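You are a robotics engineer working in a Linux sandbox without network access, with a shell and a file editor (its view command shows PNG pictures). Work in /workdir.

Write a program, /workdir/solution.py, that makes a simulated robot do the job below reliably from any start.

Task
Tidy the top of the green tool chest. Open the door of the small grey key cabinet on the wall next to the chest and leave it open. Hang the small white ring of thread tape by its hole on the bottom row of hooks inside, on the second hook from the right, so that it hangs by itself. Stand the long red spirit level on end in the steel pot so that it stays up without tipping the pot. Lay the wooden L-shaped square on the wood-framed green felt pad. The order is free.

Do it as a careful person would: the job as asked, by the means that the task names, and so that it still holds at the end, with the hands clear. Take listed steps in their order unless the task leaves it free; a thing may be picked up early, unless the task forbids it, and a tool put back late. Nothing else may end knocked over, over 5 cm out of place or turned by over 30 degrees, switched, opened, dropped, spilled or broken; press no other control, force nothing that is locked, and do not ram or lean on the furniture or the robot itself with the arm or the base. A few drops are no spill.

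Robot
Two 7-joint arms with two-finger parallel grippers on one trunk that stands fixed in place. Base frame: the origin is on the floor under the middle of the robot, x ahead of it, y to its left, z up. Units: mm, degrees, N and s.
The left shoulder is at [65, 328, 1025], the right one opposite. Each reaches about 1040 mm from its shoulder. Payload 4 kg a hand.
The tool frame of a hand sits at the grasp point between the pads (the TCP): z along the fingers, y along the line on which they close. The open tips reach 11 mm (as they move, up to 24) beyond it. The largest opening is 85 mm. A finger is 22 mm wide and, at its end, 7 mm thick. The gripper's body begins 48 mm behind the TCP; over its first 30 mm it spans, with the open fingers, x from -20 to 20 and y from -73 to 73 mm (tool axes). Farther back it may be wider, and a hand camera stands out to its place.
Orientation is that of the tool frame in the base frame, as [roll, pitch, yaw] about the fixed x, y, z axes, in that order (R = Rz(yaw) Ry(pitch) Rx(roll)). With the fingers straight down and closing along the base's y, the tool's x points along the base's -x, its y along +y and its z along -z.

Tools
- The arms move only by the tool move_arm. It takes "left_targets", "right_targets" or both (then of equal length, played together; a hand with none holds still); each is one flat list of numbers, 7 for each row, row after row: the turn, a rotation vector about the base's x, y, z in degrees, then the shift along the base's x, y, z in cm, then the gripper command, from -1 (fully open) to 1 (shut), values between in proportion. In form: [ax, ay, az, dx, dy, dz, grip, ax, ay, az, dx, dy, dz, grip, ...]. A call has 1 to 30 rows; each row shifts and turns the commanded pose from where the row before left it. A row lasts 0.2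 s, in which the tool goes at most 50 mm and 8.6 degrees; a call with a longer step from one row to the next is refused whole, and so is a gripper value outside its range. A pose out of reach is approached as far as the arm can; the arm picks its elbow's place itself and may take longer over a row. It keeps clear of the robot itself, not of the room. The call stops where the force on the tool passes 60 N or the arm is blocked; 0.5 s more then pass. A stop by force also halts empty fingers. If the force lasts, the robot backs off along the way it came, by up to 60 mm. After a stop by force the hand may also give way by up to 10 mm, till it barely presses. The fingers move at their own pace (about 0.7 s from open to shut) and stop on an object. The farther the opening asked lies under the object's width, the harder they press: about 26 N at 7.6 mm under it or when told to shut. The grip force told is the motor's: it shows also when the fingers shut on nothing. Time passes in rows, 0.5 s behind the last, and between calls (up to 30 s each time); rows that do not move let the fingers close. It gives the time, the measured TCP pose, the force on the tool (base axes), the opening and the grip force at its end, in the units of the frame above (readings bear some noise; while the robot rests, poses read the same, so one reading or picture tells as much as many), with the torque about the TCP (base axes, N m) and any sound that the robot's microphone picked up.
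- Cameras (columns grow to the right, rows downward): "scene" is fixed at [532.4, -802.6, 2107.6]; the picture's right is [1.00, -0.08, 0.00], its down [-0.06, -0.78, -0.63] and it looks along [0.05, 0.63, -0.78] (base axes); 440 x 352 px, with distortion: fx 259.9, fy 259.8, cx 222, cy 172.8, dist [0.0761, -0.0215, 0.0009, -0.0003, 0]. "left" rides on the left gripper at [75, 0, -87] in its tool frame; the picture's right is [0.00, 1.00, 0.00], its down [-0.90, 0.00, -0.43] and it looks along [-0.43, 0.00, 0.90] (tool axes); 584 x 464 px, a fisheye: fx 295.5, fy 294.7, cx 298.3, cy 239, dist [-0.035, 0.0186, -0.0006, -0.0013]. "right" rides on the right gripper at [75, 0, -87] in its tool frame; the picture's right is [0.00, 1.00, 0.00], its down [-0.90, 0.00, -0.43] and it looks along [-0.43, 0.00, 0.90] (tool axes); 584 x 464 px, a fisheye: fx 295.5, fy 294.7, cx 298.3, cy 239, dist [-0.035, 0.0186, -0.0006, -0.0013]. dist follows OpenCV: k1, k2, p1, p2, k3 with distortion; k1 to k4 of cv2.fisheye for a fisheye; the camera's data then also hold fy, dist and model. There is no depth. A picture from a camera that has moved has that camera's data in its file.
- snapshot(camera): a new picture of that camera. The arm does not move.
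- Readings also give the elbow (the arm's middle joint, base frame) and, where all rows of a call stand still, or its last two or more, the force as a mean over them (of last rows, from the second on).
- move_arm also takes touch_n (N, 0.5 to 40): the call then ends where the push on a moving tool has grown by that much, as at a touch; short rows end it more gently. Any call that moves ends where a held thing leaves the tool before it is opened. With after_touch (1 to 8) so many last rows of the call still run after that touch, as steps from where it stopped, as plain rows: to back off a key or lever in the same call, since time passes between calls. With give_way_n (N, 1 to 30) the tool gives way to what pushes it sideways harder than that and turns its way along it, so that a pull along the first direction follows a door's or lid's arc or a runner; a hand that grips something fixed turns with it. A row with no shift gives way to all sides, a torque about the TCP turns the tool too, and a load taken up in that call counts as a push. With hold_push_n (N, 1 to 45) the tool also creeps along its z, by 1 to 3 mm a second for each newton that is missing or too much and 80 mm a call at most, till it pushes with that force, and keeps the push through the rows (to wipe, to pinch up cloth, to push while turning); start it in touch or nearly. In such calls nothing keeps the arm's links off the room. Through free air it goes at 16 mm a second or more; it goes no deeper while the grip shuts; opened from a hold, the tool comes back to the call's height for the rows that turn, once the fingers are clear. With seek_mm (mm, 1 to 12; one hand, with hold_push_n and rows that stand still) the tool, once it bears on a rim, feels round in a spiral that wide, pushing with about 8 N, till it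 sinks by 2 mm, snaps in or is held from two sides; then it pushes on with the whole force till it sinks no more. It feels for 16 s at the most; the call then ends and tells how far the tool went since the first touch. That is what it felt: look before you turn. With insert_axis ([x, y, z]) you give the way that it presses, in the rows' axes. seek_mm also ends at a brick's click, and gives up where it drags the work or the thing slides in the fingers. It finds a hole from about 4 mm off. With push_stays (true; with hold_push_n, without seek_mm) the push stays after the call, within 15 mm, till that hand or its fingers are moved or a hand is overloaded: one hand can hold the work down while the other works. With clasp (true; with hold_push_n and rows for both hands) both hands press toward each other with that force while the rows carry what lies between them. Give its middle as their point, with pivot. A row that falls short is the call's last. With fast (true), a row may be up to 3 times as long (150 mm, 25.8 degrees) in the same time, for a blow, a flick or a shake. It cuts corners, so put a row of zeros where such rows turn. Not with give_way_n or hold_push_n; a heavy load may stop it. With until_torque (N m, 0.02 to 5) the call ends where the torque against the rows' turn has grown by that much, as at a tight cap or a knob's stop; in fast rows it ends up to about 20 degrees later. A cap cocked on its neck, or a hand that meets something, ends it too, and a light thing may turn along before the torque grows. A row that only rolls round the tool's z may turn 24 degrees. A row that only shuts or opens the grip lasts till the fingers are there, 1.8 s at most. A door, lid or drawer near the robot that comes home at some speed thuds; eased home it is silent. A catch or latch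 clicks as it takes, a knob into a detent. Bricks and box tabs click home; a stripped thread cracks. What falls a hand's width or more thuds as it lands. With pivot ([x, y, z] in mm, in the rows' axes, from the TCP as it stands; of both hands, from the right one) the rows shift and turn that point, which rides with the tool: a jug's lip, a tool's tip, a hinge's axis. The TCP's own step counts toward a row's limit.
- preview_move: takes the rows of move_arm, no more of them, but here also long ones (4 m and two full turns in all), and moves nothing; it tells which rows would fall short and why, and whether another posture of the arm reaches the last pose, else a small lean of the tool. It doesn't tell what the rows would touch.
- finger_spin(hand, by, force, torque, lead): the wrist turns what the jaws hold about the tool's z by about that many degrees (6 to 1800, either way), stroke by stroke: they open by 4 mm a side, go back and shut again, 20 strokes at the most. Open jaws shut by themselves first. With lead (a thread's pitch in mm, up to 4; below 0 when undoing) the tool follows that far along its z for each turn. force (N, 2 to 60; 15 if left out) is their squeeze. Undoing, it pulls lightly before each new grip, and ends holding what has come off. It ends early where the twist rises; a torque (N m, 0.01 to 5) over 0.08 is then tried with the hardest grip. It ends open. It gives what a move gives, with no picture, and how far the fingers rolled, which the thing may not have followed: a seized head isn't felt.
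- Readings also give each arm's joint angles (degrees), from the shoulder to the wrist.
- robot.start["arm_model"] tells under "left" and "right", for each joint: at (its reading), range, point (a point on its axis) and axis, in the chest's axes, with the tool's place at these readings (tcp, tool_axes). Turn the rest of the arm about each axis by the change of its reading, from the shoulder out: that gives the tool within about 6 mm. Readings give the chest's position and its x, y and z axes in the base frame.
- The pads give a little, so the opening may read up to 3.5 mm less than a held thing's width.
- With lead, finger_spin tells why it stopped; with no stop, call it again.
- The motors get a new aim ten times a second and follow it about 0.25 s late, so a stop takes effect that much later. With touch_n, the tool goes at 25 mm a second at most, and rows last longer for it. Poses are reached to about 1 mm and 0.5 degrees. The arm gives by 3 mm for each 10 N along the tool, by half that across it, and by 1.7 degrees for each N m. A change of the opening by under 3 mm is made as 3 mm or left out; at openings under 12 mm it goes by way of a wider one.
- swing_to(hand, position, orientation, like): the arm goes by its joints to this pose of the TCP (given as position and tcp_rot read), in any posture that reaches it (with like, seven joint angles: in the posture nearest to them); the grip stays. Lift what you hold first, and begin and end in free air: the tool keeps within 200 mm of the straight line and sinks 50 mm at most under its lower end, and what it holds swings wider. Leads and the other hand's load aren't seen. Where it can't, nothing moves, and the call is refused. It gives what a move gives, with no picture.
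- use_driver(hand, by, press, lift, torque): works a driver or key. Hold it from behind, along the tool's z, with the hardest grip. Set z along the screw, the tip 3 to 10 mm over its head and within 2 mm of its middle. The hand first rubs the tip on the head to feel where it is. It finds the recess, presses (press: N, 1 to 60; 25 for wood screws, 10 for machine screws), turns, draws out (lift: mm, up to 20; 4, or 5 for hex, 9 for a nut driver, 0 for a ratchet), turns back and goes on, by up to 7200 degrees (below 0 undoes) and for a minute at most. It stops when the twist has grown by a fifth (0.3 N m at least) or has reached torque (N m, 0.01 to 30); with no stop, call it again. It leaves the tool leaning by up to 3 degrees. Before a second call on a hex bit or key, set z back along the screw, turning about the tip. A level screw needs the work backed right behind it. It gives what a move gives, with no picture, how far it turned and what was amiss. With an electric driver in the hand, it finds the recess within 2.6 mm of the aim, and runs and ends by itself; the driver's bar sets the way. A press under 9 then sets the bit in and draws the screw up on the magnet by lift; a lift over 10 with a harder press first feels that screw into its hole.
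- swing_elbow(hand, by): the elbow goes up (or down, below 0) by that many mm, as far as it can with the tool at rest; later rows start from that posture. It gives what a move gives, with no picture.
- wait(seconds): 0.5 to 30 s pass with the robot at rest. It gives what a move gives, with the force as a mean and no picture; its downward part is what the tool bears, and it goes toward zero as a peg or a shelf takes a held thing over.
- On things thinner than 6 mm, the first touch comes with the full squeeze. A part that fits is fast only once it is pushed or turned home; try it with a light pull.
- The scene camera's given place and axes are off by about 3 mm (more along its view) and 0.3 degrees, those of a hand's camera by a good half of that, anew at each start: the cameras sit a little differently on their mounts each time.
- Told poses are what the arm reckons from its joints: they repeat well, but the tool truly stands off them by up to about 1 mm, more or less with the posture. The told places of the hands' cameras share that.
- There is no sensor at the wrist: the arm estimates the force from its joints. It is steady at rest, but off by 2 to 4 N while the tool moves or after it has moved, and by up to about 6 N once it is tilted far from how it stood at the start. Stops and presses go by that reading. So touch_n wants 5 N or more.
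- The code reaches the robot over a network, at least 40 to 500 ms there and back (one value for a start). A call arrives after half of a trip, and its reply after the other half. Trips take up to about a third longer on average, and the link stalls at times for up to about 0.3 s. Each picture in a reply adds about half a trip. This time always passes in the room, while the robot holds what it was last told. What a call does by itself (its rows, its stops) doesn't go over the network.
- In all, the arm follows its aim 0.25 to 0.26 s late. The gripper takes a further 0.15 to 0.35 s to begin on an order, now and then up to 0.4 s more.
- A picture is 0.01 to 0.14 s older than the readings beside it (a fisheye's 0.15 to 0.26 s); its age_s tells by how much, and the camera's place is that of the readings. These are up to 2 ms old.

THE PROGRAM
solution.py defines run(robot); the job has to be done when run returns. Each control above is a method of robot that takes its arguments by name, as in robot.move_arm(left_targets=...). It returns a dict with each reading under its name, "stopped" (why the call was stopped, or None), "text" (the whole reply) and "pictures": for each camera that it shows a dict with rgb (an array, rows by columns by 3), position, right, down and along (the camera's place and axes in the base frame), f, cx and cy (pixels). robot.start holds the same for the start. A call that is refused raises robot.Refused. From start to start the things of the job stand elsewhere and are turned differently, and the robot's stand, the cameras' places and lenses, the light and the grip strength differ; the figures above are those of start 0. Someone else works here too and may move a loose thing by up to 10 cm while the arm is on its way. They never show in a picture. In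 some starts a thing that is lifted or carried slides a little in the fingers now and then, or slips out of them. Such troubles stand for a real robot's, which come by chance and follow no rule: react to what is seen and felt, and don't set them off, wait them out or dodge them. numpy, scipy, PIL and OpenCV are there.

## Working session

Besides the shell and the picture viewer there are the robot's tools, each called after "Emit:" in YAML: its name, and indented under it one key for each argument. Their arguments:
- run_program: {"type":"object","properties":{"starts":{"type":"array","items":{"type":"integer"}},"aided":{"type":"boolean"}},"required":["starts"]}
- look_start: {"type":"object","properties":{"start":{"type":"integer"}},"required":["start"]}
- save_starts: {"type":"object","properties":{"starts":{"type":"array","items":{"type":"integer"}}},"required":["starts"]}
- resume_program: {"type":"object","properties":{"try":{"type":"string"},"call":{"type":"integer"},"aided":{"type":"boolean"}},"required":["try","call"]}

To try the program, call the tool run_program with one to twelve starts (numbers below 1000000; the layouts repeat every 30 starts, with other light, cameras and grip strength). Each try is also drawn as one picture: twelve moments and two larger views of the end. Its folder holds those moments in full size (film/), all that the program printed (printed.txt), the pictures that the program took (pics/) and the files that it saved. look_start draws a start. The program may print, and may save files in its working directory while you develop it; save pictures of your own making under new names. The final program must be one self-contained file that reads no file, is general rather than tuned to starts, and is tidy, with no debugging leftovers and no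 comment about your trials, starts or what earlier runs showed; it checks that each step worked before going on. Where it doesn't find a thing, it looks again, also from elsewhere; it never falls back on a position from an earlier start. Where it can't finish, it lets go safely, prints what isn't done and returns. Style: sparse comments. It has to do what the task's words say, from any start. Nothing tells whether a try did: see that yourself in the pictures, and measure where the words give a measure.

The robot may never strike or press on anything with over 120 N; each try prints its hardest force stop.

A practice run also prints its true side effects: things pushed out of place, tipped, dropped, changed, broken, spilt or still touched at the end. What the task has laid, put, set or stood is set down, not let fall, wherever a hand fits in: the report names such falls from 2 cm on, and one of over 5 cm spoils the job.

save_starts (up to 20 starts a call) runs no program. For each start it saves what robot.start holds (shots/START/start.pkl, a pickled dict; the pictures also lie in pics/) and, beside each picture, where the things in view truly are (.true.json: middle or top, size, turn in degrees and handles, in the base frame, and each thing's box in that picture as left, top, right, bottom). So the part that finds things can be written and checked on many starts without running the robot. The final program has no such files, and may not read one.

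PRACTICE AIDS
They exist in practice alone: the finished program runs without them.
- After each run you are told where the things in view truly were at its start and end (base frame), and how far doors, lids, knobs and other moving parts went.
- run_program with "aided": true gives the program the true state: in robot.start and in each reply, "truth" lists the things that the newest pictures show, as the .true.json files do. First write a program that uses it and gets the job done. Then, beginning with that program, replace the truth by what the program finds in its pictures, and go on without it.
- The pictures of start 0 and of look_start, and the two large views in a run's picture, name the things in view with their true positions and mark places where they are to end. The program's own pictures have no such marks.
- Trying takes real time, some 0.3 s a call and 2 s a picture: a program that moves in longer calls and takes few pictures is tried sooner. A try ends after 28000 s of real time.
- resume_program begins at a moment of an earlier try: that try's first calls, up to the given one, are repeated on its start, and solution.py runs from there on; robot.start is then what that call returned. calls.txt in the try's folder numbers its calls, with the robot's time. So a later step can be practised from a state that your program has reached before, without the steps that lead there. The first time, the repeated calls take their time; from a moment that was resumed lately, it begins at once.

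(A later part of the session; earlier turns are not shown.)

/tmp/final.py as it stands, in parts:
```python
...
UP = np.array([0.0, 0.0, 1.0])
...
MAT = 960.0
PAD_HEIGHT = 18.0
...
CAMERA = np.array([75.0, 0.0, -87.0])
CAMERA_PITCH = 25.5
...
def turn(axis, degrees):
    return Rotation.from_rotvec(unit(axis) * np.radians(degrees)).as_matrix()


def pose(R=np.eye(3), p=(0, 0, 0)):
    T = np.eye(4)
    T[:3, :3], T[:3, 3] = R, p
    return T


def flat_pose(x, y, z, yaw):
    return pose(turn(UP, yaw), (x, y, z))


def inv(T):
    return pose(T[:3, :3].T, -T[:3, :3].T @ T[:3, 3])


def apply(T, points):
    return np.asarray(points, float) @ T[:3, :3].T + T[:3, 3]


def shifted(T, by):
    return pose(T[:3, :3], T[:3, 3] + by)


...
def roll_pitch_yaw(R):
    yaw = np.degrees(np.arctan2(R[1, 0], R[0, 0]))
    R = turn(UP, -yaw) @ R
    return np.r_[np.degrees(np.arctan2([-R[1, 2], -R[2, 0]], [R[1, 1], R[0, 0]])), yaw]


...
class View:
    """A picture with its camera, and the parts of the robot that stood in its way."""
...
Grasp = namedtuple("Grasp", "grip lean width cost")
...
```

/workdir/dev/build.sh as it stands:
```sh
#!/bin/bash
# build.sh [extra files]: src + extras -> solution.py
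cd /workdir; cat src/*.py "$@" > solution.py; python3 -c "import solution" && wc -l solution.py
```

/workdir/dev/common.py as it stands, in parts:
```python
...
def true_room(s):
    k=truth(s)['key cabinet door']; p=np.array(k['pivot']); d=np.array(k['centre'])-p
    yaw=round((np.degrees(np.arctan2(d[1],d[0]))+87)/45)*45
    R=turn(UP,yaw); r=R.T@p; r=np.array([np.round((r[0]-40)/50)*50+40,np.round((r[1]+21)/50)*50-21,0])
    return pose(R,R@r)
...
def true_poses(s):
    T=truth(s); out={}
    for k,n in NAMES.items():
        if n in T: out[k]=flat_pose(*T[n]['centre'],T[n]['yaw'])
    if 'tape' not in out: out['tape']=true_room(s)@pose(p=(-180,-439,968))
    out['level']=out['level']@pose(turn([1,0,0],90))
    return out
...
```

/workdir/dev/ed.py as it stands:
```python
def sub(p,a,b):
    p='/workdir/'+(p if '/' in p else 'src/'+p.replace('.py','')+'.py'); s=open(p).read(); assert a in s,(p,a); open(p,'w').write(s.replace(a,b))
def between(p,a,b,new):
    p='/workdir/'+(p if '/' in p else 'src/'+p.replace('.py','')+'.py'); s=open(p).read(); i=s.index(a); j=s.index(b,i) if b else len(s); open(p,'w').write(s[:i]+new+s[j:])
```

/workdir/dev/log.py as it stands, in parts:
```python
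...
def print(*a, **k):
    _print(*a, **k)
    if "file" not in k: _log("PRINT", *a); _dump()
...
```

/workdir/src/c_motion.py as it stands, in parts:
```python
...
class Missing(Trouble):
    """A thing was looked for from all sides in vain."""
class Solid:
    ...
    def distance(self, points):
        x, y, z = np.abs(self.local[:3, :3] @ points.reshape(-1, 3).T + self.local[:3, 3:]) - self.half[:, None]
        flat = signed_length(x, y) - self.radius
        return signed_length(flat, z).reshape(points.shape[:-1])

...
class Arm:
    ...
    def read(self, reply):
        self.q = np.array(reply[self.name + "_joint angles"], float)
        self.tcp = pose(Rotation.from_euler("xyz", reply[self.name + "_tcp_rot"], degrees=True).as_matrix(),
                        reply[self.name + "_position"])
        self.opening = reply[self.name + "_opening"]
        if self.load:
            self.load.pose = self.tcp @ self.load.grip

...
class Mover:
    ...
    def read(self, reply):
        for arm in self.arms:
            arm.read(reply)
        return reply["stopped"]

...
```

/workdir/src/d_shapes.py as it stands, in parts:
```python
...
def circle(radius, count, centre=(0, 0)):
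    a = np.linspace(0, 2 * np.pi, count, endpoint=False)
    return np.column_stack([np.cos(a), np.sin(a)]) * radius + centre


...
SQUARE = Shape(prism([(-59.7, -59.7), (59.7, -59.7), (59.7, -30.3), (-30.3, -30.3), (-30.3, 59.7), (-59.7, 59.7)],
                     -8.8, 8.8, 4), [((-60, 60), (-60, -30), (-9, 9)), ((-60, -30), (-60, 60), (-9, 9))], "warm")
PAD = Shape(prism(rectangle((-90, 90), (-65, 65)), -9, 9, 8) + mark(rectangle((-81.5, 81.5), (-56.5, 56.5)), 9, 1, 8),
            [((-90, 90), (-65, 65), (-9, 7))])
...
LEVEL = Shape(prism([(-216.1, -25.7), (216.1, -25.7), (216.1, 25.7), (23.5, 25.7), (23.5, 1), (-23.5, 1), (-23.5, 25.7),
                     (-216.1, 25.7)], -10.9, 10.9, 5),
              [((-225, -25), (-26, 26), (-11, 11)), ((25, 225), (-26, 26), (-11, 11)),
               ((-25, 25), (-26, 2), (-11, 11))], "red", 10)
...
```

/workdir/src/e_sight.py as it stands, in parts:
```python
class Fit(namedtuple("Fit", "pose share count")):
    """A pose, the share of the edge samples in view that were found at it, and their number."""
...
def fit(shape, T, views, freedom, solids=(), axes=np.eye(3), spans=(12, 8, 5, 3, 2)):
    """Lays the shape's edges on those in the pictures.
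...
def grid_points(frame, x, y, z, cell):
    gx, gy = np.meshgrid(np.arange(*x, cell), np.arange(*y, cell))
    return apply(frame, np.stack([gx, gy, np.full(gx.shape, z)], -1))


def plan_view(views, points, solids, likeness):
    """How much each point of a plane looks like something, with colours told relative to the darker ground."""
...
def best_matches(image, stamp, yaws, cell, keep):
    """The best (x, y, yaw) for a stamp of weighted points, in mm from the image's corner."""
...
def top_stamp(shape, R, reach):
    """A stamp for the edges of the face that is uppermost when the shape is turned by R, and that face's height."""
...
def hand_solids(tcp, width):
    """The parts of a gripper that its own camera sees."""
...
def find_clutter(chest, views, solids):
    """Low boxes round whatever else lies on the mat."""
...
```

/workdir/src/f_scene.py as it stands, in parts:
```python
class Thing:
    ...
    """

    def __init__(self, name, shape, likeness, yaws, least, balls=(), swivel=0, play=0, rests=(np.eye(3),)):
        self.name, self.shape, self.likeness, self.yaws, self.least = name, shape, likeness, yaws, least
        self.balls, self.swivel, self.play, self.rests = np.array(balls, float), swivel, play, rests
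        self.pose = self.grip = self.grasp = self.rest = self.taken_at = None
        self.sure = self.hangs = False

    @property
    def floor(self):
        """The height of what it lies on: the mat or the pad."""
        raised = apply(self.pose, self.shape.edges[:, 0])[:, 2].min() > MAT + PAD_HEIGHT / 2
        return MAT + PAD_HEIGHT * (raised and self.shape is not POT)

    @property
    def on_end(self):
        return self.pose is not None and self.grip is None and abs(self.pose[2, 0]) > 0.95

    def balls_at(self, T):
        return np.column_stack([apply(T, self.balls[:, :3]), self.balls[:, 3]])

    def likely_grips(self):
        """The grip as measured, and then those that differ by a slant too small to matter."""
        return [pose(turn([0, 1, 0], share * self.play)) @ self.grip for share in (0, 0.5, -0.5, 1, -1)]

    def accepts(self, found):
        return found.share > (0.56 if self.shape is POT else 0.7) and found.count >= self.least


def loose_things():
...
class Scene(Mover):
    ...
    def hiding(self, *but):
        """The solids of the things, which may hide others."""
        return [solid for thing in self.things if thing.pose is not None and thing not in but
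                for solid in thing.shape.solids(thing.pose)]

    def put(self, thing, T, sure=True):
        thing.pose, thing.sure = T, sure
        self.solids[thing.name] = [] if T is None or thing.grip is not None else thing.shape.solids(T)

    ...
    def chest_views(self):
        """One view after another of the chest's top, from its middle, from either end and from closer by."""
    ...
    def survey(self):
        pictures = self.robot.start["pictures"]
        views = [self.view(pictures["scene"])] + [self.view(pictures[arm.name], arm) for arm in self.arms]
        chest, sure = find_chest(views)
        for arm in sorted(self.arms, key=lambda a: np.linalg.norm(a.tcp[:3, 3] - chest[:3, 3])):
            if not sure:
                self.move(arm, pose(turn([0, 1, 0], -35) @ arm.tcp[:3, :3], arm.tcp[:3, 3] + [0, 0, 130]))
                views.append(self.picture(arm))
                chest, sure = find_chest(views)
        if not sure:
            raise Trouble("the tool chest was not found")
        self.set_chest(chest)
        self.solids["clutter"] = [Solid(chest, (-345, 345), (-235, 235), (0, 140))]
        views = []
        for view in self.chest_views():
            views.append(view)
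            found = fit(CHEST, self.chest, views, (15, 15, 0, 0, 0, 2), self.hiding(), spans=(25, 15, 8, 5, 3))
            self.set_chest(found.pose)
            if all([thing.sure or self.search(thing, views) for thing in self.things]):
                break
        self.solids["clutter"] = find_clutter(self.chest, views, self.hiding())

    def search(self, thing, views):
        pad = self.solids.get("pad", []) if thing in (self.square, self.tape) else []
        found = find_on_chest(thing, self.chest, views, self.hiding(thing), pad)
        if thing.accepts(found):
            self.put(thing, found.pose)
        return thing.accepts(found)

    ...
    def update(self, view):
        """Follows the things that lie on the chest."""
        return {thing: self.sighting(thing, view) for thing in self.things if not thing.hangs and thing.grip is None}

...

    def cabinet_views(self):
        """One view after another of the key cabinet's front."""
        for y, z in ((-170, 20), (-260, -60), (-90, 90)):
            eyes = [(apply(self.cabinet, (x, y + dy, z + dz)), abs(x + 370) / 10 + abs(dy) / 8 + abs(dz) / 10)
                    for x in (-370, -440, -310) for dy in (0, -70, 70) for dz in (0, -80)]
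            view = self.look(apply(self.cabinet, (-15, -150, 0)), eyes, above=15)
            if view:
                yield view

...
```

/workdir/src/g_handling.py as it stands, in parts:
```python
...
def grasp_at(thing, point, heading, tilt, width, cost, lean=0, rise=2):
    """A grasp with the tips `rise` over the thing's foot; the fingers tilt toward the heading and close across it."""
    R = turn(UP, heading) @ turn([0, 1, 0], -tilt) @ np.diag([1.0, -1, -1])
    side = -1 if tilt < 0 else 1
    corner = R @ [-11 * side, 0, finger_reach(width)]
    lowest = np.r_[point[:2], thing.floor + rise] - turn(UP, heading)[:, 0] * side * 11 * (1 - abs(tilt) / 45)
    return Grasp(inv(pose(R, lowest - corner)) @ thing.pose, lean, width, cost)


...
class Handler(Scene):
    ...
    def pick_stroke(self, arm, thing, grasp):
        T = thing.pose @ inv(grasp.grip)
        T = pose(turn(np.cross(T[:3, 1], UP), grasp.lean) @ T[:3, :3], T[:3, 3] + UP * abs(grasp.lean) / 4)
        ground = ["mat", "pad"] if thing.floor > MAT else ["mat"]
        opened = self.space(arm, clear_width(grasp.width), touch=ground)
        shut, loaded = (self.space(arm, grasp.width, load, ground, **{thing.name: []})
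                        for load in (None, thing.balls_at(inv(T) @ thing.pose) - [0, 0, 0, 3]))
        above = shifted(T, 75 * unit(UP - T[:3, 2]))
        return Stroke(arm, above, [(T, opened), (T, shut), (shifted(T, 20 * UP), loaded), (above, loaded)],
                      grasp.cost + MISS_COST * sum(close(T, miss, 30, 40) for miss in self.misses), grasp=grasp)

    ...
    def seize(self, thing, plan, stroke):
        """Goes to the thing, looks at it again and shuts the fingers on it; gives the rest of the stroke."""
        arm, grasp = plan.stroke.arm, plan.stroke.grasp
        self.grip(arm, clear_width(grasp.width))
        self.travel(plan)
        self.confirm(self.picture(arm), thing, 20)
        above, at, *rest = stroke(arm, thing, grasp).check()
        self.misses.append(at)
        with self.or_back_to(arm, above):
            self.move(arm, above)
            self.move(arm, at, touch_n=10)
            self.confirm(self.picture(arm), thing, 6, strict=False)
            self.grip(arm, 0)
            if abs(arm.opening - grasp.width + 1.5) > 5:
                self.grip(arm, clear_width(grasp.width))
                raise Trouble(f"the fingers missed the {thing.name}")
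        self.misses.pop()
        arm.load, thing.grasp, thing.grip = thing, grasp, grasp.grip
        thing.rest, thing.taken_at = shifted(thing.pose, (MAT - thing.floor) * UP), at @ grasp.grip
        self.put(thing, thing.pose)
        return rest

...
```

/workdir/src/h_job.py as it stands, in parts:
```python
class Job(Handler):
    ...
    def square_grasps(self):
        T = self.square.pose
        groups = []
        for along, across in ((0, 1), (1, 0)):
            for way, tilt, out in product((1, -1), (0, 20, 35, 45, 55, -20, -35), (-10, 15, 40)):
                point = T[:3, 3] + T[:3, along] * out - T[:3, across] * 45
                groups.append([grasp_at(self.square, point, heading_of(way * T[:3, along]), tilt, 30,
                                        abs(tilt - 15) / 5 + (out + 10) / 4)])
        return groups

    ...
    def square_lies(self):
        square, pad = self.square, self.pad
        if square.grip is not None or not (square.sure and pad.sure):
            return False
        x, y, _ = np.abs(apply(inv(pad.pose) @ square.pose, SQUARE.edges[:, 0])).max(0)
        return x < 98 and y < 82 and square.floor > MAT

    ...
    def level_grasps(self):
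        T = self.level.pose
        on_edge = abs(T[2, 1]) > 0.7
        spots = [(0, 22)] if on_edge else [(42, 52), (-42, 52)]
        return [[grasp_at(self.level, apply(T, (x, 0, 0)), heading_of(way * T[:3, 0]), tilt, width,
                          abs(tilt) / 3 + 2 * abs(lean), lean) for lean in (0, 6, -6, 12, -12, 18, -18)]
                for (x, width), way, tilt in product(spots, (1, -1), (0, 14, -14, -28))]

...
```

View /workdir/runs/031_start122/film.png

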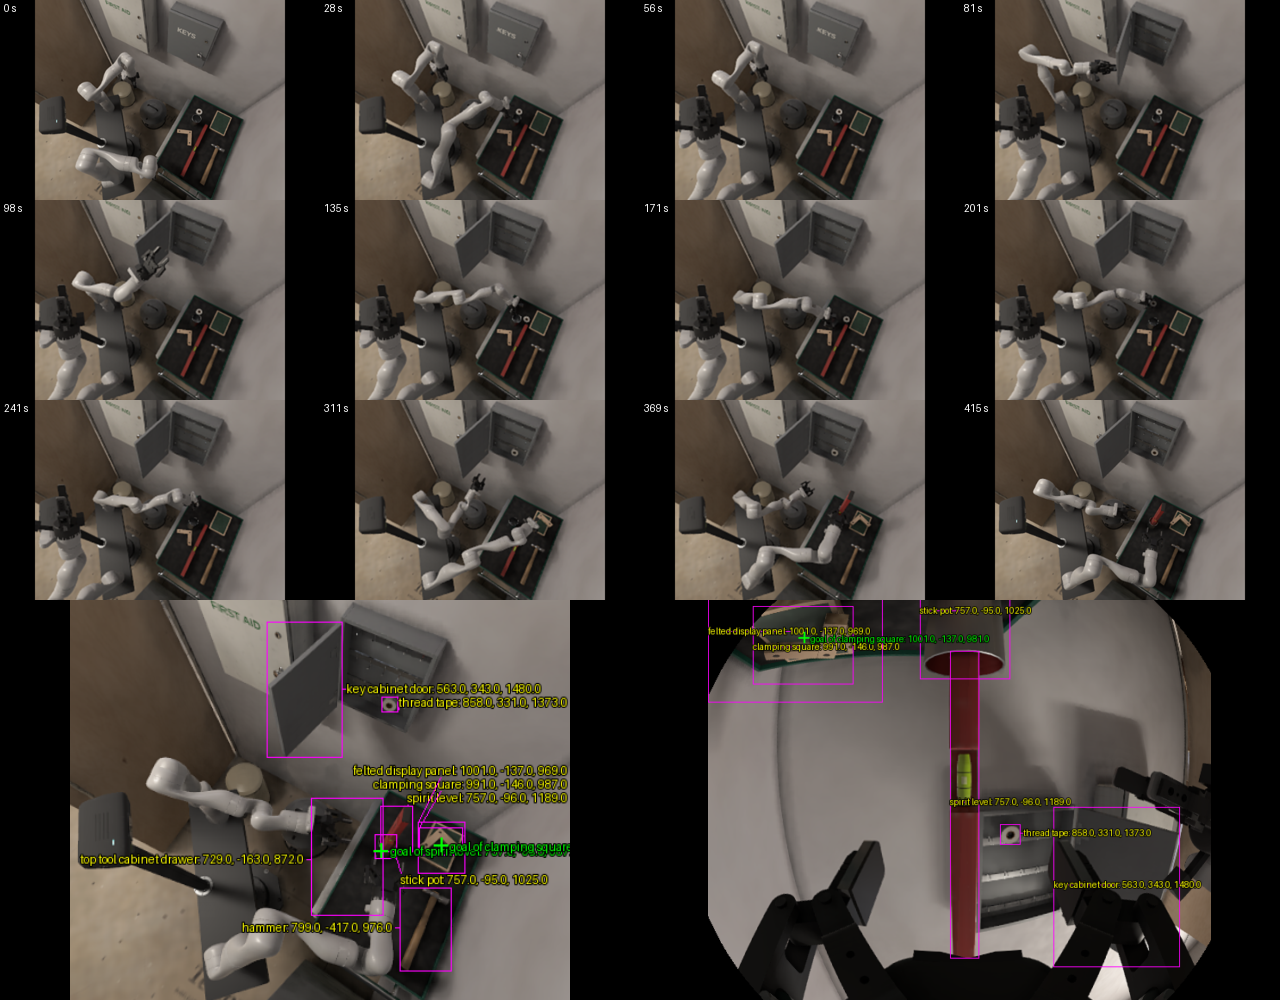

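Emit:
run_program:
  starts: [146,124,140,131,142,129]

```text
start 146: the program ran to its end; ended at 581 s after 233 calls; force stops 0; side effects: none; picture: runs/032_start146/film.png
truly, at the start (base frame, mm): key cabinet door middle [791.0, 337.0, 1480.0], turned to 0.0 degrees (shut 0.0, open 105.0); thread tape middle [863.0, 0.0, 968.0], turned 45.0 degrees; spirit level middle [718.0, -286.0, 986.0], turned 45.0 degrees; stick pot middle [809.0, -78.0, 1025.0], turned -8.0 degrees; clamping square middle [637.0, -190.0, 969.0], turned 99.0 degrees; felted display panel middle [981.0, -223.0, 969.0], turned 143.0 degrees; top left locker door middle [196.0, -550.0, 1357.0], turned to 0.0 degrees (shut 0.0, open 105.0)
truly, at the end (base frame, mm): key cabinet door middle [566.0, 339.0, 1480.0], turned to 96.9 degrees (shut 0.0, open 105.0); thread tape middle [858.0, 332.0, 1373.0], turned 130.0 degrees; bottom fourth key hook top [862.0, 335.0, 1378.0], turned -45.0 degrees; spirit level middle [841.0, -61.0, 1189.0], turned -78.0 degrees; stick pot middle [841.0, -61.0, 1025.0], turned -8.0 degrees; clamping square middle [984.0, -222.0, 987.0], turned 54.0 degrees; felted display panel middle [981.0, -223.0, 969.0], turned 143.0 degrees; hammer middle [799.0, -417.0, 976.0], turned 45.0 degrees; top tool cabinet drawer middle [729.0, -163.0, 872.0], slid to 0.0 (shut 0.0, open 375.0); second tool cabinet drawer middle [729.0, -163.0, 779.0], slid to 0.0 (shut 0.0, open 375.0)
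truly, parts that move: key cabinet door turns from 0 (shut) to 105 (open) degrees: 0 at the start, 0 to 97.3 on the way, 96.9 at the end; top left locker door turns from 0 (shut) to 105 (open) degrees: 0 at the start, 0 to 0 on the way, 0 at the end; first aid cabinet door turns from 0 (shut) to 105 (open) degrees: 0 at the start, 0 to 0 on the way, 0 at the end; top tool cabinet drawer slides from 0 (shut) to 375 (open) mm: 0 at the start, 0 to 0 on the way, 0 at the end; second tool cabinet drawer slides from 0 (shut) to 375 (open) mm: 0 at the start, 0 to 0 on the way, 0 at the end; third tool cabinet drawer slides from 0 (shut) to 375 (open) mm: 0 at the start, 0 to 0 on the way, 0 at the end; fourth tool cabinet drawer slides from 0 (shut) to 375 (open) mm: 0 at the start, 0 to 0 on the way, 0 at the end
lay_square: the square slipped out of the fingers
lay_square: the square was not found
lay_square: the square was not found
stand_level: the right arm met something
The job is done.

start 124: the program ran to its end; ended at 350 s after 152 calls; force stops 0; side effects: none; picture: runs/032_start124/film.png
truly, at the start (base frame, mm): key cabinet door middle [898.0, -321.0, 1480.0], turned to 0.0 degrees (shut 0.0, open 105.0); thread tape middle [710.0, -610.0, 968.0], turned 0.0 degrees; spirit level middle [405.0, -710.0, 986.0], turned 0.0 degrees; stick pot middle [606.0, -560.0, 1025.0], turned 47.0 degrees; clamping square middle [299.0, -590.0, 969.0], turned 179.0 degrees; felted display panel middle [730.0, -740.0, 969.0], turned 0.0 degrees; top tool cabinet drawer middle [500.0, -631.0, 872.0], slid to 0.0 (shut 0.0, open 375.0); back room door middle [508.0, 747.0, 1028.0], turned to 93.0 degrees (shut 0.0, open 100.0)
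truly, at the end (base frame, mm): key cabinet door middle [740.0, -183.0, 1480.0], turned to 88.4 degrees (shut 0.0, open 105.0); thread tape middle [942.0, -372.0, 1373.0], turned -32.0 degrees; bottom fourth key hook top [946.0, -372.0, 1378.0], turned -90.0 degrees; spirit level middle [592.0, -562.0, 1189.0], turned 114.0 degrees; stick pot middle [592.0, -561.0, 1025.0], turned 39.0 degrees; clamping square middle [730.0, -773.0, 987.0], turned -135.0 degrees; felted display panel middle [730.0, -740.0, 969.0], turned 0.0 degrees; top tool cabinet drawer middle [500.0, -631.0, 872.0], slid to 0.0 (shut 0.0, open 375.0); hammer middle [370.0, -860.0, 976.0], turned 0.0 degrees; second tool cabinet drawer middle [500.0, -631.0, 779.0], slid to 0.0 (shut 0.0, open 375.0)
truly, parts that move: key cabinet door turns from 0 (shut) to 105 (open) degrees: 0 at the start, 0 to 88.4 on the way, 88.4 at the end; top tool cabinet drawer slides from 0 (shut) to 375 (open) mm: 0 at the start, 0 to 0 on the way, 0 at the end; back room door turns from 0 (shut) to 100 (open) degrees: 93 at the start, 93 to 93 on the way, 93 at the end; first aid cabinet door turns from 0 (shut) to 105 (open) degrees: 0 at the start, 0 to 0 on the way, 0 at the end; second tool cabinet drawer slides from 0 (shut) to 375 (open) mm: 0 at the start, 0 to 0 on the way, 0 at the end; third tool cabinet drawer slides from 0 (shut) to 375 (open) mm: 0 at the start, 0 to 0 on the way, 0 at the end; fourth tool cabinet drawer slides from 0 (shut) to 375 (open) mm: 0 at the start, 0 to 0 on the way, 0 at the end
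hang_tape: the pot has moved
The job is done.

start 140: the program ran to its end; ended at 321 s after 141 calls; force stops 0; side effects: none; picture: runs/032_start140/film.png
truly, at the start (base frame, mm): key cabinet door middle [791.0, 267.0, 1480.0], turned to 0.0 degrees (shut 0.0, open 105.0); thread tape middle [863.0, -71.0, 968.0], turned 45.0 degrees; spirit level middle [718.0, -357.0, 986.0], turned 45.0 degrees; stick pot middle [745.0, -109.0, 1025.0], turned -45.0 degrees; clamping square middle [601.0, -327.0, 969.0], turned -34.0 degrees; felted display panel middle [969.0, -148.0, 969.0], turned 45.0 degrees; top left locker door middle [196.0, -621.0, 1357.0], turned to 0.0 degrees (shut 0.0, open 105.0); first aid cabinet door middle [416.0, 557.0, 1480.0], turned to 0.0 degrees (shut 0.0, open 105.0)
truly, at the end (base frame, mm): key cabinet door middle [563.0, 272.0, 1480.0], turned to 98.7 degrees (shut 0.0, open 105.0); thread tape middle [859.0, 261.0, 1373.0], turned 132.0 degrees; bottom fourth key hook top [862.0, 264.0, 1378.0], turned -45.0 degrees; spirit level middle [727.0, -142.0, 1189.0], turned 15.0 degrees; stick pot middle [728.0, -142.0, 1025.0], turned -45.0 degrees; clamping square middle [968.0, -166.0, 987.0], turned -60.0 degrees; felted display panel middle [969.0, -148.0, 969.0], turned 45.0 degrees; hammer middle [799.0, -488.0, 976.0], turned 45.0 degrees; top tool cabinet drawer middle [729.0, -234.0, 872.0], slid to 0.0 (shut 0.0, open 375.0)
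truly, parts that move: key cabinet door turns from 0 (shut) to 105 (open) degrees: 0 at the start, 0 to 98.7 on the way, 98.7 at the end; top left locker door turns from 0 (shut) to 105 (open) degrees: 0 at the start, 0 to 0 on the way, 0 at the end; first aid cabinet door turns from 0 (shut) to 105 (open) degrees: 0 at the start, 0 to 0 on the way, 0 at the end; top tool cabinet drawer slides from 0 (shut) to 375 (open) mm: 0 at the start, 0 to 0 on the way, 0 at the end; second tool cabinet drawer slides from 0 (shut) to 375 (open) mm: 0 at the start, 0 to 0 on the way, 0 at the end; third tool cabinet drawer slides from 0 (shut) to 375 (open) mm: 0 at the start, 0 to 0 on the way, 0 at the end; fourth tool cabinet drawer slides from 0 (shut) to 375 (open) mm: 0 at the start, 0 to 0 on the way, 0 at the end
The job is done.

start 131: the program ran to its end; ended at 377 s after 152 calls; force stops 0; side effects: none; picture: runs/032_start131/film.png
truly, at the start (base frame, mm): key cabinet door middle [791.0, 337.0, 1480.0], turned to 0.0 degrees (shut 0.0, open 105.0); thread tape middle [863.0, 0.0, 968.0], turned 45.0 degrees; spirit level middle [718.0, -286.0, 986.0], turned 45.0 degrees; stick pot middle [666.0, -130.0, 1025.0], turned -139.0 degrees; clamping square middle [549.0, -293.0, 969.0], turned 128.0 degrees; felted display panel middle [993.0, -229.0, 969.0], turned -147.0 degrees; top left locker door middle [196.0, -550.0, 1357.0], turned to 0.0 degrees (shut 0.0, open 105.0)
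truly, at the end (base frame, mm): key cabinet door middle [564.0, 342.0, 1480.0], turned to 98.6 degrees (shut 0.0, open 105.0); thread tape middle [860.0, 332.0, 1372.0], turned 137.0 degrees; bottom fourth key hook top [862.0, 335.0, 1378.0], turned -45.0 degrees; spirit level middle [668.0, -133.0, 1207.0], turned 70.0 degrees; stick pot middle [669.0, -132.0, 1025.0], turned -133.0 degrees; clamping square middle [995.0, -229.0, 987.0], turned -147.0 degrees; felted display panel middle [993.0, -229.0, 969.0], turned -147.0 degrees; top tool cabinet drawer middle [729.0, -163.0, 872.0], slid to 0.0 (shut 0.0, open 375.0); second tool cabinet drawer middle [729.0, -163.0, 779.0], slid to 0.0 (shut 0.0, open 375.0)
truly, parts that move: key cabinet door turns from 0 (shut) to 105 (open) degrees: 0 at the start, 0 to 98.6 on the way, 98.6 at the end; top left locker door turns from 0 (shut) to 105 (open) degrees: 0 at the start, 0 to 0 on the way, 0 at the end; first aid cabinet door turns from 0 (shut) to 105 (open) degrees: 0 at the start, 0 to 0 on the way, 0 at the end; top tool cabinet drawer slides from 0 (shut) to 375 (open) mm: 0 at the start, 0 to 0 on the way, 0 at the end; second tool cabinet drawer slides from 0 (shut) to 375 (open) mm: 0 at the start, 0 to 0 on the way, 0 at the end; third tool cabinet drawer slides from 0 (shut) to 375 (open) mm: 0 at the start, 0 to 0 on the way, 0 at the end; fourth tool cabinet drawer slides from 0 (shut) to 375 (open) mm: 0 at the start, 0 to 0 on the way, 0 at the end
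lay_square: the square does not show where it was
The job is done.

start 142: the program ran to its end; ended at 426 s after 172 calls; force stops 0; side effects: none; picture: runs/032_start142/film.png
truly, at the start (base frame, mm): key cabinet door middle [756.0, 302.0, 1480.0], turned to 0.0 degrees (shut 0.0, open 105.0); thread tape middle [827.0, -35.0, 968.0], turned 45.0 degrees; spirit level middle [682.0, -322.0, 986.0], turned 45.0 degrees; stick pot middle [725.0, -87.0, 1025.0], turned 115.0 degrees; clamping square middle [668.0, -198.0, 969.0], turned 45.0 degrees; felted display panel middle [967.0, -238.0, 969.0], turned -160.0 degrees; top left locker door middle [161.0, -586.0, 1357.0], turned to 0.0 degrees (shut 0.0, open 105.0); top tool cabinet drawer middle [694.0, -199.0, 872.0], slid to 0.0 (shut 0.0, open 375.0); first aid cabinet door middle [381.0, 592.0, 1480.0], turned to 0.0 degrees (shut 0.0, open 105.0)
truly, at the end (base frame, mm): key cabinet door middle [529.0, 306.0, 1480.0], turned to 98.2 degrees (shut 0.0, open 105.0); thread tape middle [823.0, 297.0, 1373.0], turned 132.0 degrees; bottom fourth key hook top [826.0, 299.0, 1378.0], turned -45.0 degrees; spirit level middle [720.0, -100.0, 1189.0], turned 136.0 degrees; stick pot middle [720.0, -100.0, 1025.0], turned 126.0 degrees; clamping square middle [962.0, -219.0, 987.0], turned 79.0 degrees; felted display panel middle [967.0, -238.0, 969.0], turned -160.0 degrees; top tool cabinet drawer middle [694.0, -199.0, 872.0], slid to 0.0 (shut 0.0, open 375.0); hammer middle [764.0, -453.0, 976.0], turned 45.0 degrees; second tool cabinet drawer middle [694.0, -199.0, 779.0], slid to 0.0 (shut 0.0, open 375.0)
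truly, parts that move: key cabinet door turns from 0 (shut) to 105 (open) degrees: 0 at the start, 0 to 98.2 on the way, 98.2 at the end; top left locker door turns from 0 (shut) to 105 (open) degrees: 0 at the start, 0 to 0 on the way, 0 at the end; top tool cabinet drawer slides from 0 (shut) to 375 (open) mm: 0 at the start, 0 to 0 on the way, 0 at the end; first aid cabinet door turns from 0 (shut) to 105 (open) degrees: 0 at the start, 0 to 0 on the way, 0 at the end; top middle locker door turns from 0 (shut) to 105 (open) degrees: 0 at the start, 0 to 0 on the way, 0 at the end; second tool cabinet drawer slides from 0 (shut) to 375 (open) mm: 0 at the start, 0 to 0 on the way, 0 at the end; third tool cabinet drawer slides from 0 (shut) to 375 (open) mm: 0 at the start, 0 to 0 on the way, 0 at the end; fourth tool cabinet drawer slides from 0 (shut) to 375 (open) mm: 0 at the start, 0 to 0 on the way, 0 at the end
hang_tape: the pot has moved
The job is done.

start 129: the program ran to its end; ended at 375 s after 166 calls; force stops 0; side effects: none; picture: runs/032_start129/film.png
truly, at the start (base frame, mm): key cabinet door middle [791.0, 196.0, 1480.0], turned to 0.0 degrees (shut 0.0, open 105.0); thread tape middle [863.0, -141.0, 968.0], turned 45.0 degrees; spirit level middle [718.0, -428.0, 986.0], turned 45.0 degrees; stick pot middle [747.0, -163.0, 1025.0], turned -35.0 degrees; clamping square middle [625.0, -335.0, 969.0], turned 146.0 degrees; felted display panel middle [987.0, -331.0, 969.0], turned -38.0 degrees; first aid cabinet door middle [416.0, 486.0, 1480.0], turned to 0.0 degrees (shut 0.0, open 105.0); top tool cabinet drawer middle [729.0, -305.0, 872.0], slid to 0.0 (shut 0.0, open 375.0)
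truly, at the end (base frame, mm): key cabinet door middle [583.0, 181.0, 1480.0], turned to 87.8 degrees (shut 0.0, open 105.0); thread tape middle [859.0, 191.0, 1372.0], turned 133.0 degrees; bottom fourth key hook top [862.0, 193.0, 1378.0], turned -45.0 degrees; spirit level middle [746.0, -178.0, 1189.0], turned -162.0 degrees; stick pot middle [746.0, -178.0, 1025.0], turned -33.0 degrees; clamping square middle [967.0, -357.0, 987.0], turned -173.0 degrees; felted display panel middle [987.0, -331.0, 969.0], turned -38.0 degrees; top tool cabinet drawer middle [729.0, -305.0, 872.0], slid to 0.0 (shut 0.0, open 375.0); hammer middle [799.0, -559.0, 976.0], turned 45.0 degrees; second tool cabinet drawer middle [729.0, -305.0, 779.0], slid to 0.0 (shut 0.0, open 375.0)
truly, parts that move: key cabinet door turns from 0 (shut) to 105 (open) degrees: 0 at the start, 0 to 87.8 on the way, 87.8 at the end; first aid cabinet door turns from 0 (shut) to 105 (open) degrees: 0 at the start, 0 to 0 on the way, 0 at the end; top tool cabinet drawer slides from 0 (shut) to 375 (open) mm: 0 at the start, 0 to 0 on the way, 0 at the end; top left locker door turns from 0 (shut) to 105 (open) degrees: 0 at the start, 0 to 0 on the way, 0 at the end; second tool cabinet drawer slides from 0 (shut) to 375 (open) mm: 0 at the start, 0 to 0 on the way, 0 at the end; third tool cabinet drawer slides from 0 (shut) to 375 (open) mm: 0 at the start, 0 to 0 on the way, 0 at the end; fourth tool cabinet drawer slides from 0 (shut) to 375 (open) mm: 0 at the start, 0 to 0 on the way, 0 at the end
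hang_tape: the pot has moved
The job is done.
```

```bash
cd /workdir && cp solution.py dev/solution_12of12.py && ls runs/032_start146/pics | tr '\n' ' '; echo; grep snapshot runs/032_start146/calls.txt | tr '\n' ';' | sed 's/ s snapshot//g'
```

```text
000_left.json 000_left.png 000_right.json 000_right.png 000_scene.json 000_scene.png 008_right.json 008_right.png 012_right.json 012_right.png 017_right.json 017_right.png 045_left.json 045_left.png 053_left.json 053_left.png 057_left.json 057_left.png 066_left.json 066_left.png 072_left.json 072_left.png 076_left.json 076_left.png 081_left.json 081_left.png 092_left.json 092_left.png 096_left.json 096_left.png 103_left.json 103_left.png 110_left.json 110_left.png 115_left.json 115_left.png 123_left.json 123_left.png 130_right.json 130_right.png 134_right.json 134_right.png 139_right.json 139_right.png 144_right.json 144_right.png 147_right.json 147_right.png 151_right.json 151_right.png 154_right.json 154_right.png 158_right.json 158_right.png 161_right.json 161_right.png 165_right.json 165_right.png 168_right.json 168_right.png 171_right.json 171_right.png 175_right.json 175_right.png 178_right.json 178_right.png 182_right.json 182_right.png 187_right.json 187_right.png 197_right.json 197_right.png 202_right.json 202_right.png 206_right.json 206_right.png 216_left.json 216_left.png 219_left.json 219_left.png 222_left.json 222_left.png 226_left.json 226_left.png 233_left.json 233_left.png 238_right.json 238_right.png 242_right.json 242_right.png 247_right.json 247_right.png 251_right.json 251_right.png 255_right.json 255_right.png 258_left.json 258_left.png 264_right.json 264_right.png 271_right.json 271_right.png 
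6 15.1;9 30.4;13 42.2;32 102.0;38 143.2;42 149.1;49 161.6;54 170.9;58 176.8;62 182.3;70 196.0;73 199.4;79 210.1;85 244.1;89 249.9;96 264.2;102 282.2;106 288.0;110 293.5;115 303.2;118 308.6;121 316.8;124 326.5;127 337.5;130 349.2;133 362.9;136 368.3;139 376.8;142 386.8;145 397.7;148 409.8;153 429.5;162 450.9;166 457.9;170 464.3;178 485.3;181 488.0;184 490.5;188 498.1;194 514.9;199 525.5;203 534.8;207 540.5;211 545.9;215 553.9;218 559.6;223 568.8;230 581.3;
```

```bash
cd /workdir && python3 - <<'E'
import cv2,numpy as np
ims=[]
for n in ('130','134','139','144','151','187','197','202','238'):
    im=cv2.imread(f'runs/032_start146/pics/{n}_right.png'); im=np.clip(im*1.5,0,255).astype(np.uint8); im=cv2.resize(im,(438,348),interpolation=cv2.INTER_AREA); cv2.putText(im,n,(5,20),0,0.7,(0,255,255),2); ims.append(im)
cv2.imwrite('pics/m.png',np.vstack([np.hstack(ims[k:k+3]) for k in (0,3,6)]))
E
```

```text
(no output)
```

View /workdir/pics/m.png

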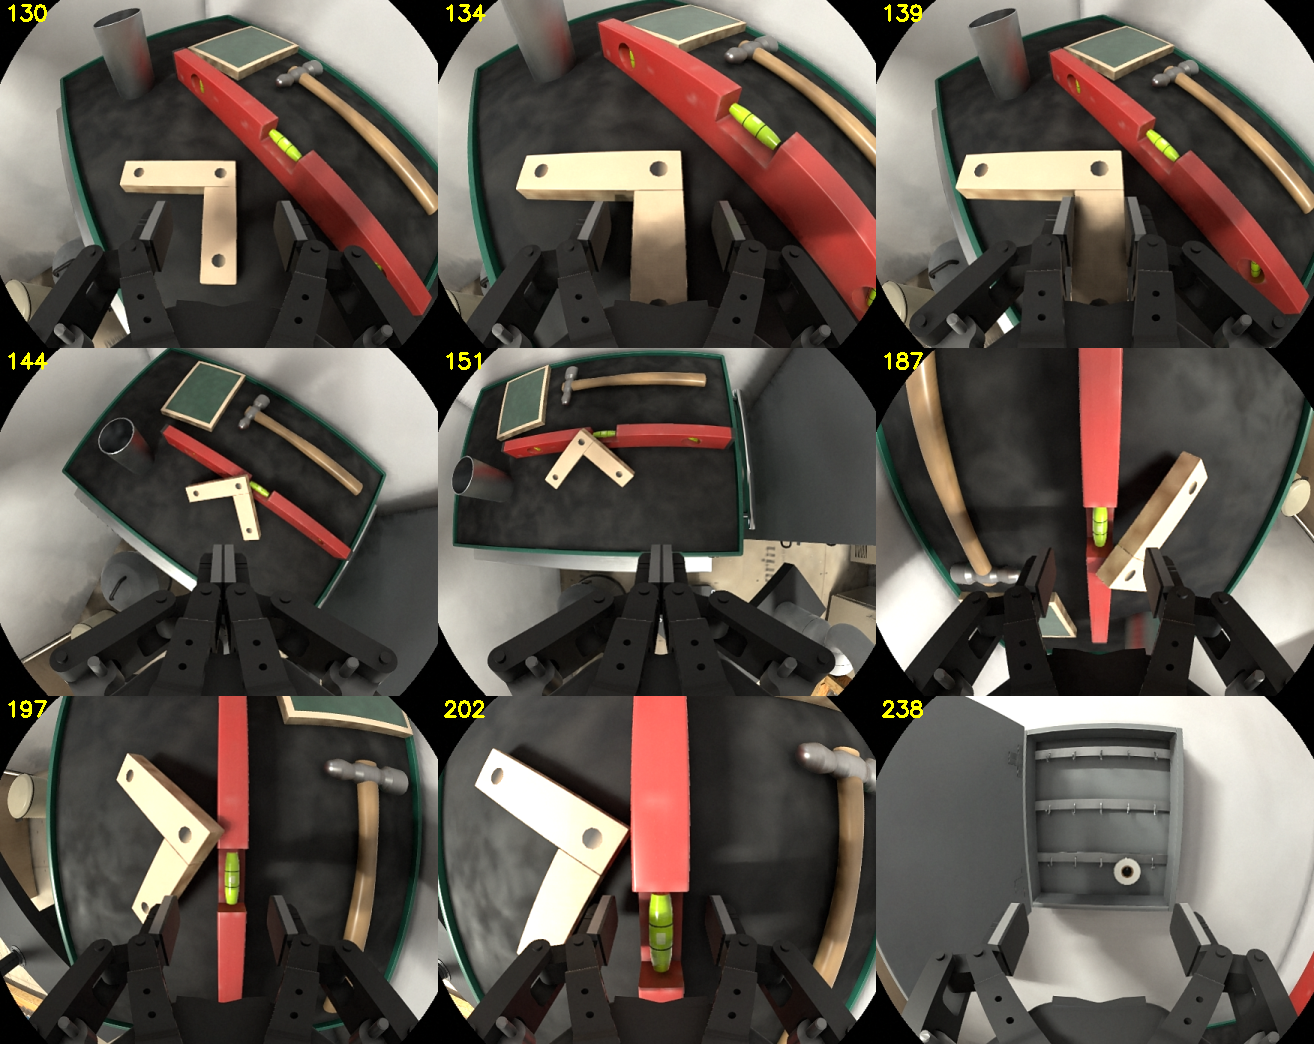

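```bash
cd /workdir && export OMP_NUM_THREADS=1 OPENBLAS_NUM_THREADS=1
cp -r src dev/src_12of12; python3 - <<'E'
exec(open('dev/ed.py').read())
between('e_sight','def find_on_chest(','def find_clutter(','''def matches_on_chest(thing, chest, views, solids, floors, keep):
    """Likely poses of a thing that lies flat at one of the heights over the chest's mat, each with that height."""
    for R, floor in product(thing.rests, floors):
        stamp, height = top_stamp(thing.shape, R, 4)
        points = grid_points(chest, (-380, 380), (-270, 270), floor + 2 * height, 2.5)
        image = plan_view(views, points, solids, thing.likeness)
        for x, y, yaw in best_matches(image, stamp, thing.yaws, 2.5, keep):
            yield chest @ flat_pose(x - 380, y - 270, floor + height, yaw) @ pose(R), floor


def best_clear_of(solids, shape, fits):
    clear = [found for found in fits
             if all(solid.distance(apply(found.pose, shape.edges[:, 0])).min() > -5 for solid in solids)]
    return max(clear, key=lambda f: f.merit, default=Fit(None, 0.0, 0))


def find_on_chest(thing, chest, views, solids, pad):
    """The best fit of a thing that lies anywhere on the chest's mat or on the pad, given as solids."""
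    fits = [fit(thing.shape, T, views, (20, 20, 0, 0, 0, 10 * (len(thing.yaws) > 1)), solids)
            for T, floor in matches_on_chest(thing, chest, views, solids, (0, PAD_HEIGHT)[:1 + len(pad)], 5)
            if any(solid.distance(np.r_[T[:2, 3], MAT + 5]) < 0 for solid in pad) == (floor > 0)]
    return best_clear_of(solids, thing.shape, fits)


def find_leaning(thing, chest, views, solids):
    """The best fit of a thing that has come to rest askew, against or on top of something else."""
    slants = [np.eye(3)] + [turn([x, y, 0], 20) for x, y in circle(1, 6)]
    fits = [fit(thing.shape, pose(R @ T[:3, :3], T[:3, 3]), views, (20, 20, 15, 15, 15, 10), spans=(15, 12, 8, 5, 3, 2))
            for T, _ in matches_on_chest(thing, chest, views, (), (10, 30), 2) for R in slants]
    return best_clear_of(solids, thing.shape, fits)


''')
E
cat > /tmp/lean.py <<'E'
exec(open('/workdir/dev/common.py').read())
def load(f):
    d=json.load(open(f+'.json')); d['rgb']=cv2.imread(f+'.png')[...,::-1]
    v=View(d); R=v.pose[:3,:3]; a=np.radians(CAMERA_PITCH)
    z=R[:,2]*np.cos(a)-R[:,1]*np.sin(a); y=R[:,0]; T=pose(np.column_stack([np.cross(y,z),y,z])); T[:3,3]=v.eye-T[:3,:3]@CAMERA
    v.blockers=hand_solids(T,0.0+12); return v
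chest=true_room(26)@pose(p=(-391,-559,960)); P=true_poses(26); th={t.name:t for t in loose_things()}
solids=LEVEL.solids(P['level'])+PAD.solids(P['pad'])
V=[load(f'/workdir/runs/032_start146/pics/{n}_right') for n in (144,147,151,154,158,161)]
for vs in (V[:1],V[:2],V[:3],V[3:],V):
    t=time.time(); f=find_leaning(th['square'],chest,vs,solids); g=find_on_chest(th['square'],chest,vs,solids,[])
    print(len(vs),f'{f.share:.2f}',f.count,f.pose is not None and (f.pose[:3,3],roll_pitch_yaw(f.pose[:3,:3]),apply(f.pose,SQUARE.edges[:,0])[:,2].min()),f'flat {g.share:.2f}',f'{time.time()-t:.1f}s')
for n in ('tape','level'):
    t=time.time(); f=find_leaning(th[n],chest,V,PAD.solids(P['pad'])); print(n,f'{f.share:.2f}',f.count,f.pose is not None and (f.pose[:3,3],roll_pitch_yaw(f.pose[:3,:3])),f'{time.time()-t:.1f}s')
E
python3 /tmp/lean.py
```

```text
1 0.89 112 (array([ 697.9, -212.3,  960.3]), array([ 6.1, -3. , 90.4]), np.float64(942.1474579569282)) flat 0.00 1.9s
2 0.83 206 (array([ 693.5, -215.6,  978.9]), array([-27.8,  25.3,  83.2]), np.float64(960.0251815680016)) flat 0.00 2.9s
3 0.87 329 (array([ 693.5, -216.1,  978.7]), array([-28. ,  24.3,  83.2]), np.float64(959.4595080308432)) flat 0.00 3.9s
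3 0.96 279 (array([ 693.1, -216.7,  978. ]), array([-27.1,  25. ,  83.5]), np.float64(959.0807659791624)) flat 0.00 4.1s
6 0.92 616 (array([ 693.4, -216.6,  978.2]), array([-27.4,  25. ,  83.7]), np.float64(959.315079062417)) flat 0.00 7.7s
tape 0.40 8 (array([ 533.8, -142.9,  984.3]), array([ 15.2, -14.9,  43. ])) 3.5s
level 0.85 1033 (array([ 720.6, -287.6,  984.3]), array([89.4,  0.1, 44.9])) 29.3s
```

```bash
cd /workdir && export OMP_NUM_THREADS=1 OPENBLAS_NUM_THREADS=1 && python3 - <<'E'
exec(open('dev/ed.py').read())
sub('f_scene','''    @property
    def on_end(self):''','''    @property
    def leans(self):
        return np.abs(self.pose[2, :3]).max() < 0.998

    @property
    def flat(self):
        """The pose it would have if it did not lean on anything."""
        if not self.leans:
            return self.pose
        R = self.pose[:3, :3]
        axis = np.abs(R[2]).argmax()
        R = Rotation.align_vectors([UP], [R[:, axis] * np.sign(R[2, axis])])[0].as_matrix() @ R
        return pose(R, np.r_[self.pose[:2, 3], self.floor - (self.shape.edges[:, 0] @ R[2]).min()])

    @property
    def on_end(self):''')
between('f_scene','''        views = []
        spots = self.chest_views()''','''    def cabinet_views''','''        if thing.sure:
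            return
        views = []
        for view in self.chest_views():
            views.append(view)
            if self.update(view)[thing] or len(views) > 1 and self.search(thing, views):
                return
        found = find_leaning(thing, self.chest, views, self.hiding(thing) + self.solids["mat"])
        if len(views) < 2 or thing in (self.pot, self.pad) or not thing.accepts(found):
            raise Missing(f"the {thing.name} was not found")
        self.put(thing, found.pose)

''')
sub('g_handling','''    return Grasp(inv(pose(R, lowest - corner)) @ thing.pose, lean, width, cost)''','''    return Grasp(inv(pose(R, lowest - corner)) @ thing.flat, lean, width, cost)''')
sub('g_handling','''        ground = ["mat", "pad"] if thing.floor > MAT else ["mat"]
''','''        ground = [] if thing.leans else ["mat", "pad"] if thing.floor > MAT else ["mat"]
''')
sub('g_handling','''shifted(thing.pose, (MAT - thing.floor) * UP), at @ grasp.grip''','''shifted(thing.flat, (MAT - thing.floor) * UP), at @ grasp.grip''')
sub('h_job','''        T = self.square.pose
''','''        T = self.square.flat
''')
sub('h_job','''        T = self.level.pose
        on_edge''','''        T = self.level.flat
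        on_edge''')
sub('h_job','''        if square.grip is not None or not (square.sure and pad.sure):''','''        if square.grip is not None or not (square.sure and pad.sure) or square.leans:''')
E
grep -n "def update" -B22 -A4 src/f_scene.py | head -60; dev/build.sh dev/log.py; sed -n 104,116p runs/032_start146/calls.txt
```

```text
193-        if thing.accepts(found):
194-            self.put(thing, found.pose)
195-        return thing.accepts(found)
196-
197-    def sighting(self, thing, view):
198-        """True if the view shows the thing, wherever; False if it is missing from its place; else None."""
199-        if thing.pose is None:
200-            return self.search(thing, [view])
201-        others = self.hiding(thing)
202-        if thing.on_end:
203-            found = max((fit(thing.shape, thing.pose @ pose(turn([0, 1, 0], lean)), [view], (12, 12, 2, 5, 5, 5),
204-                             others, spans=(30, 15, 8, 5, 3)) for lean in (0, 5, -5)), key=lambda f: f.merit)
205-        else:
206-            found = fit(thing.shape, thing.pose, [view], (10, 10, 0, 0, 0, 5 * (len(thing.yaws) > 1)), others)
207-        if thing.accepts(found) or found.share > 0.8 and found.count > thing.least / 2:
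208-            self.put(thing, found.pose)
209-            return True
210-        missing = found.share < 0.4 and len(thing.shape.showing(thing.pose, view, others)[0]) >= thing.least
211-        if (missing or not thing.sure) and self.search(thing, [view]):
212-            return True
213-        return False if missing else None
214-
215:    def update(self, view):
216-        """Follows the things that lie on the chest."""
217-        return {thing: self.sighting(thing, view) for thing in self.things if not thing.hangs and thing.grip is None}
218-
219-    def confirm(self, view, thing, mm, strict=True):
1988 solution.py
104 286.9 s move_arm
105 287.9 s wait
106 288.0 s snapshot
107 290.0 s move_arm
108 292.4 s move_arm
109 293.4 s wait
110 293.5 s snapshot
111 296.0 s swing_to
112 299.1 s swing_to
113 302.0 s swing_to
114 303.1 s wait
115 303.2 s snapshot
116 307.4 s swing_to
```

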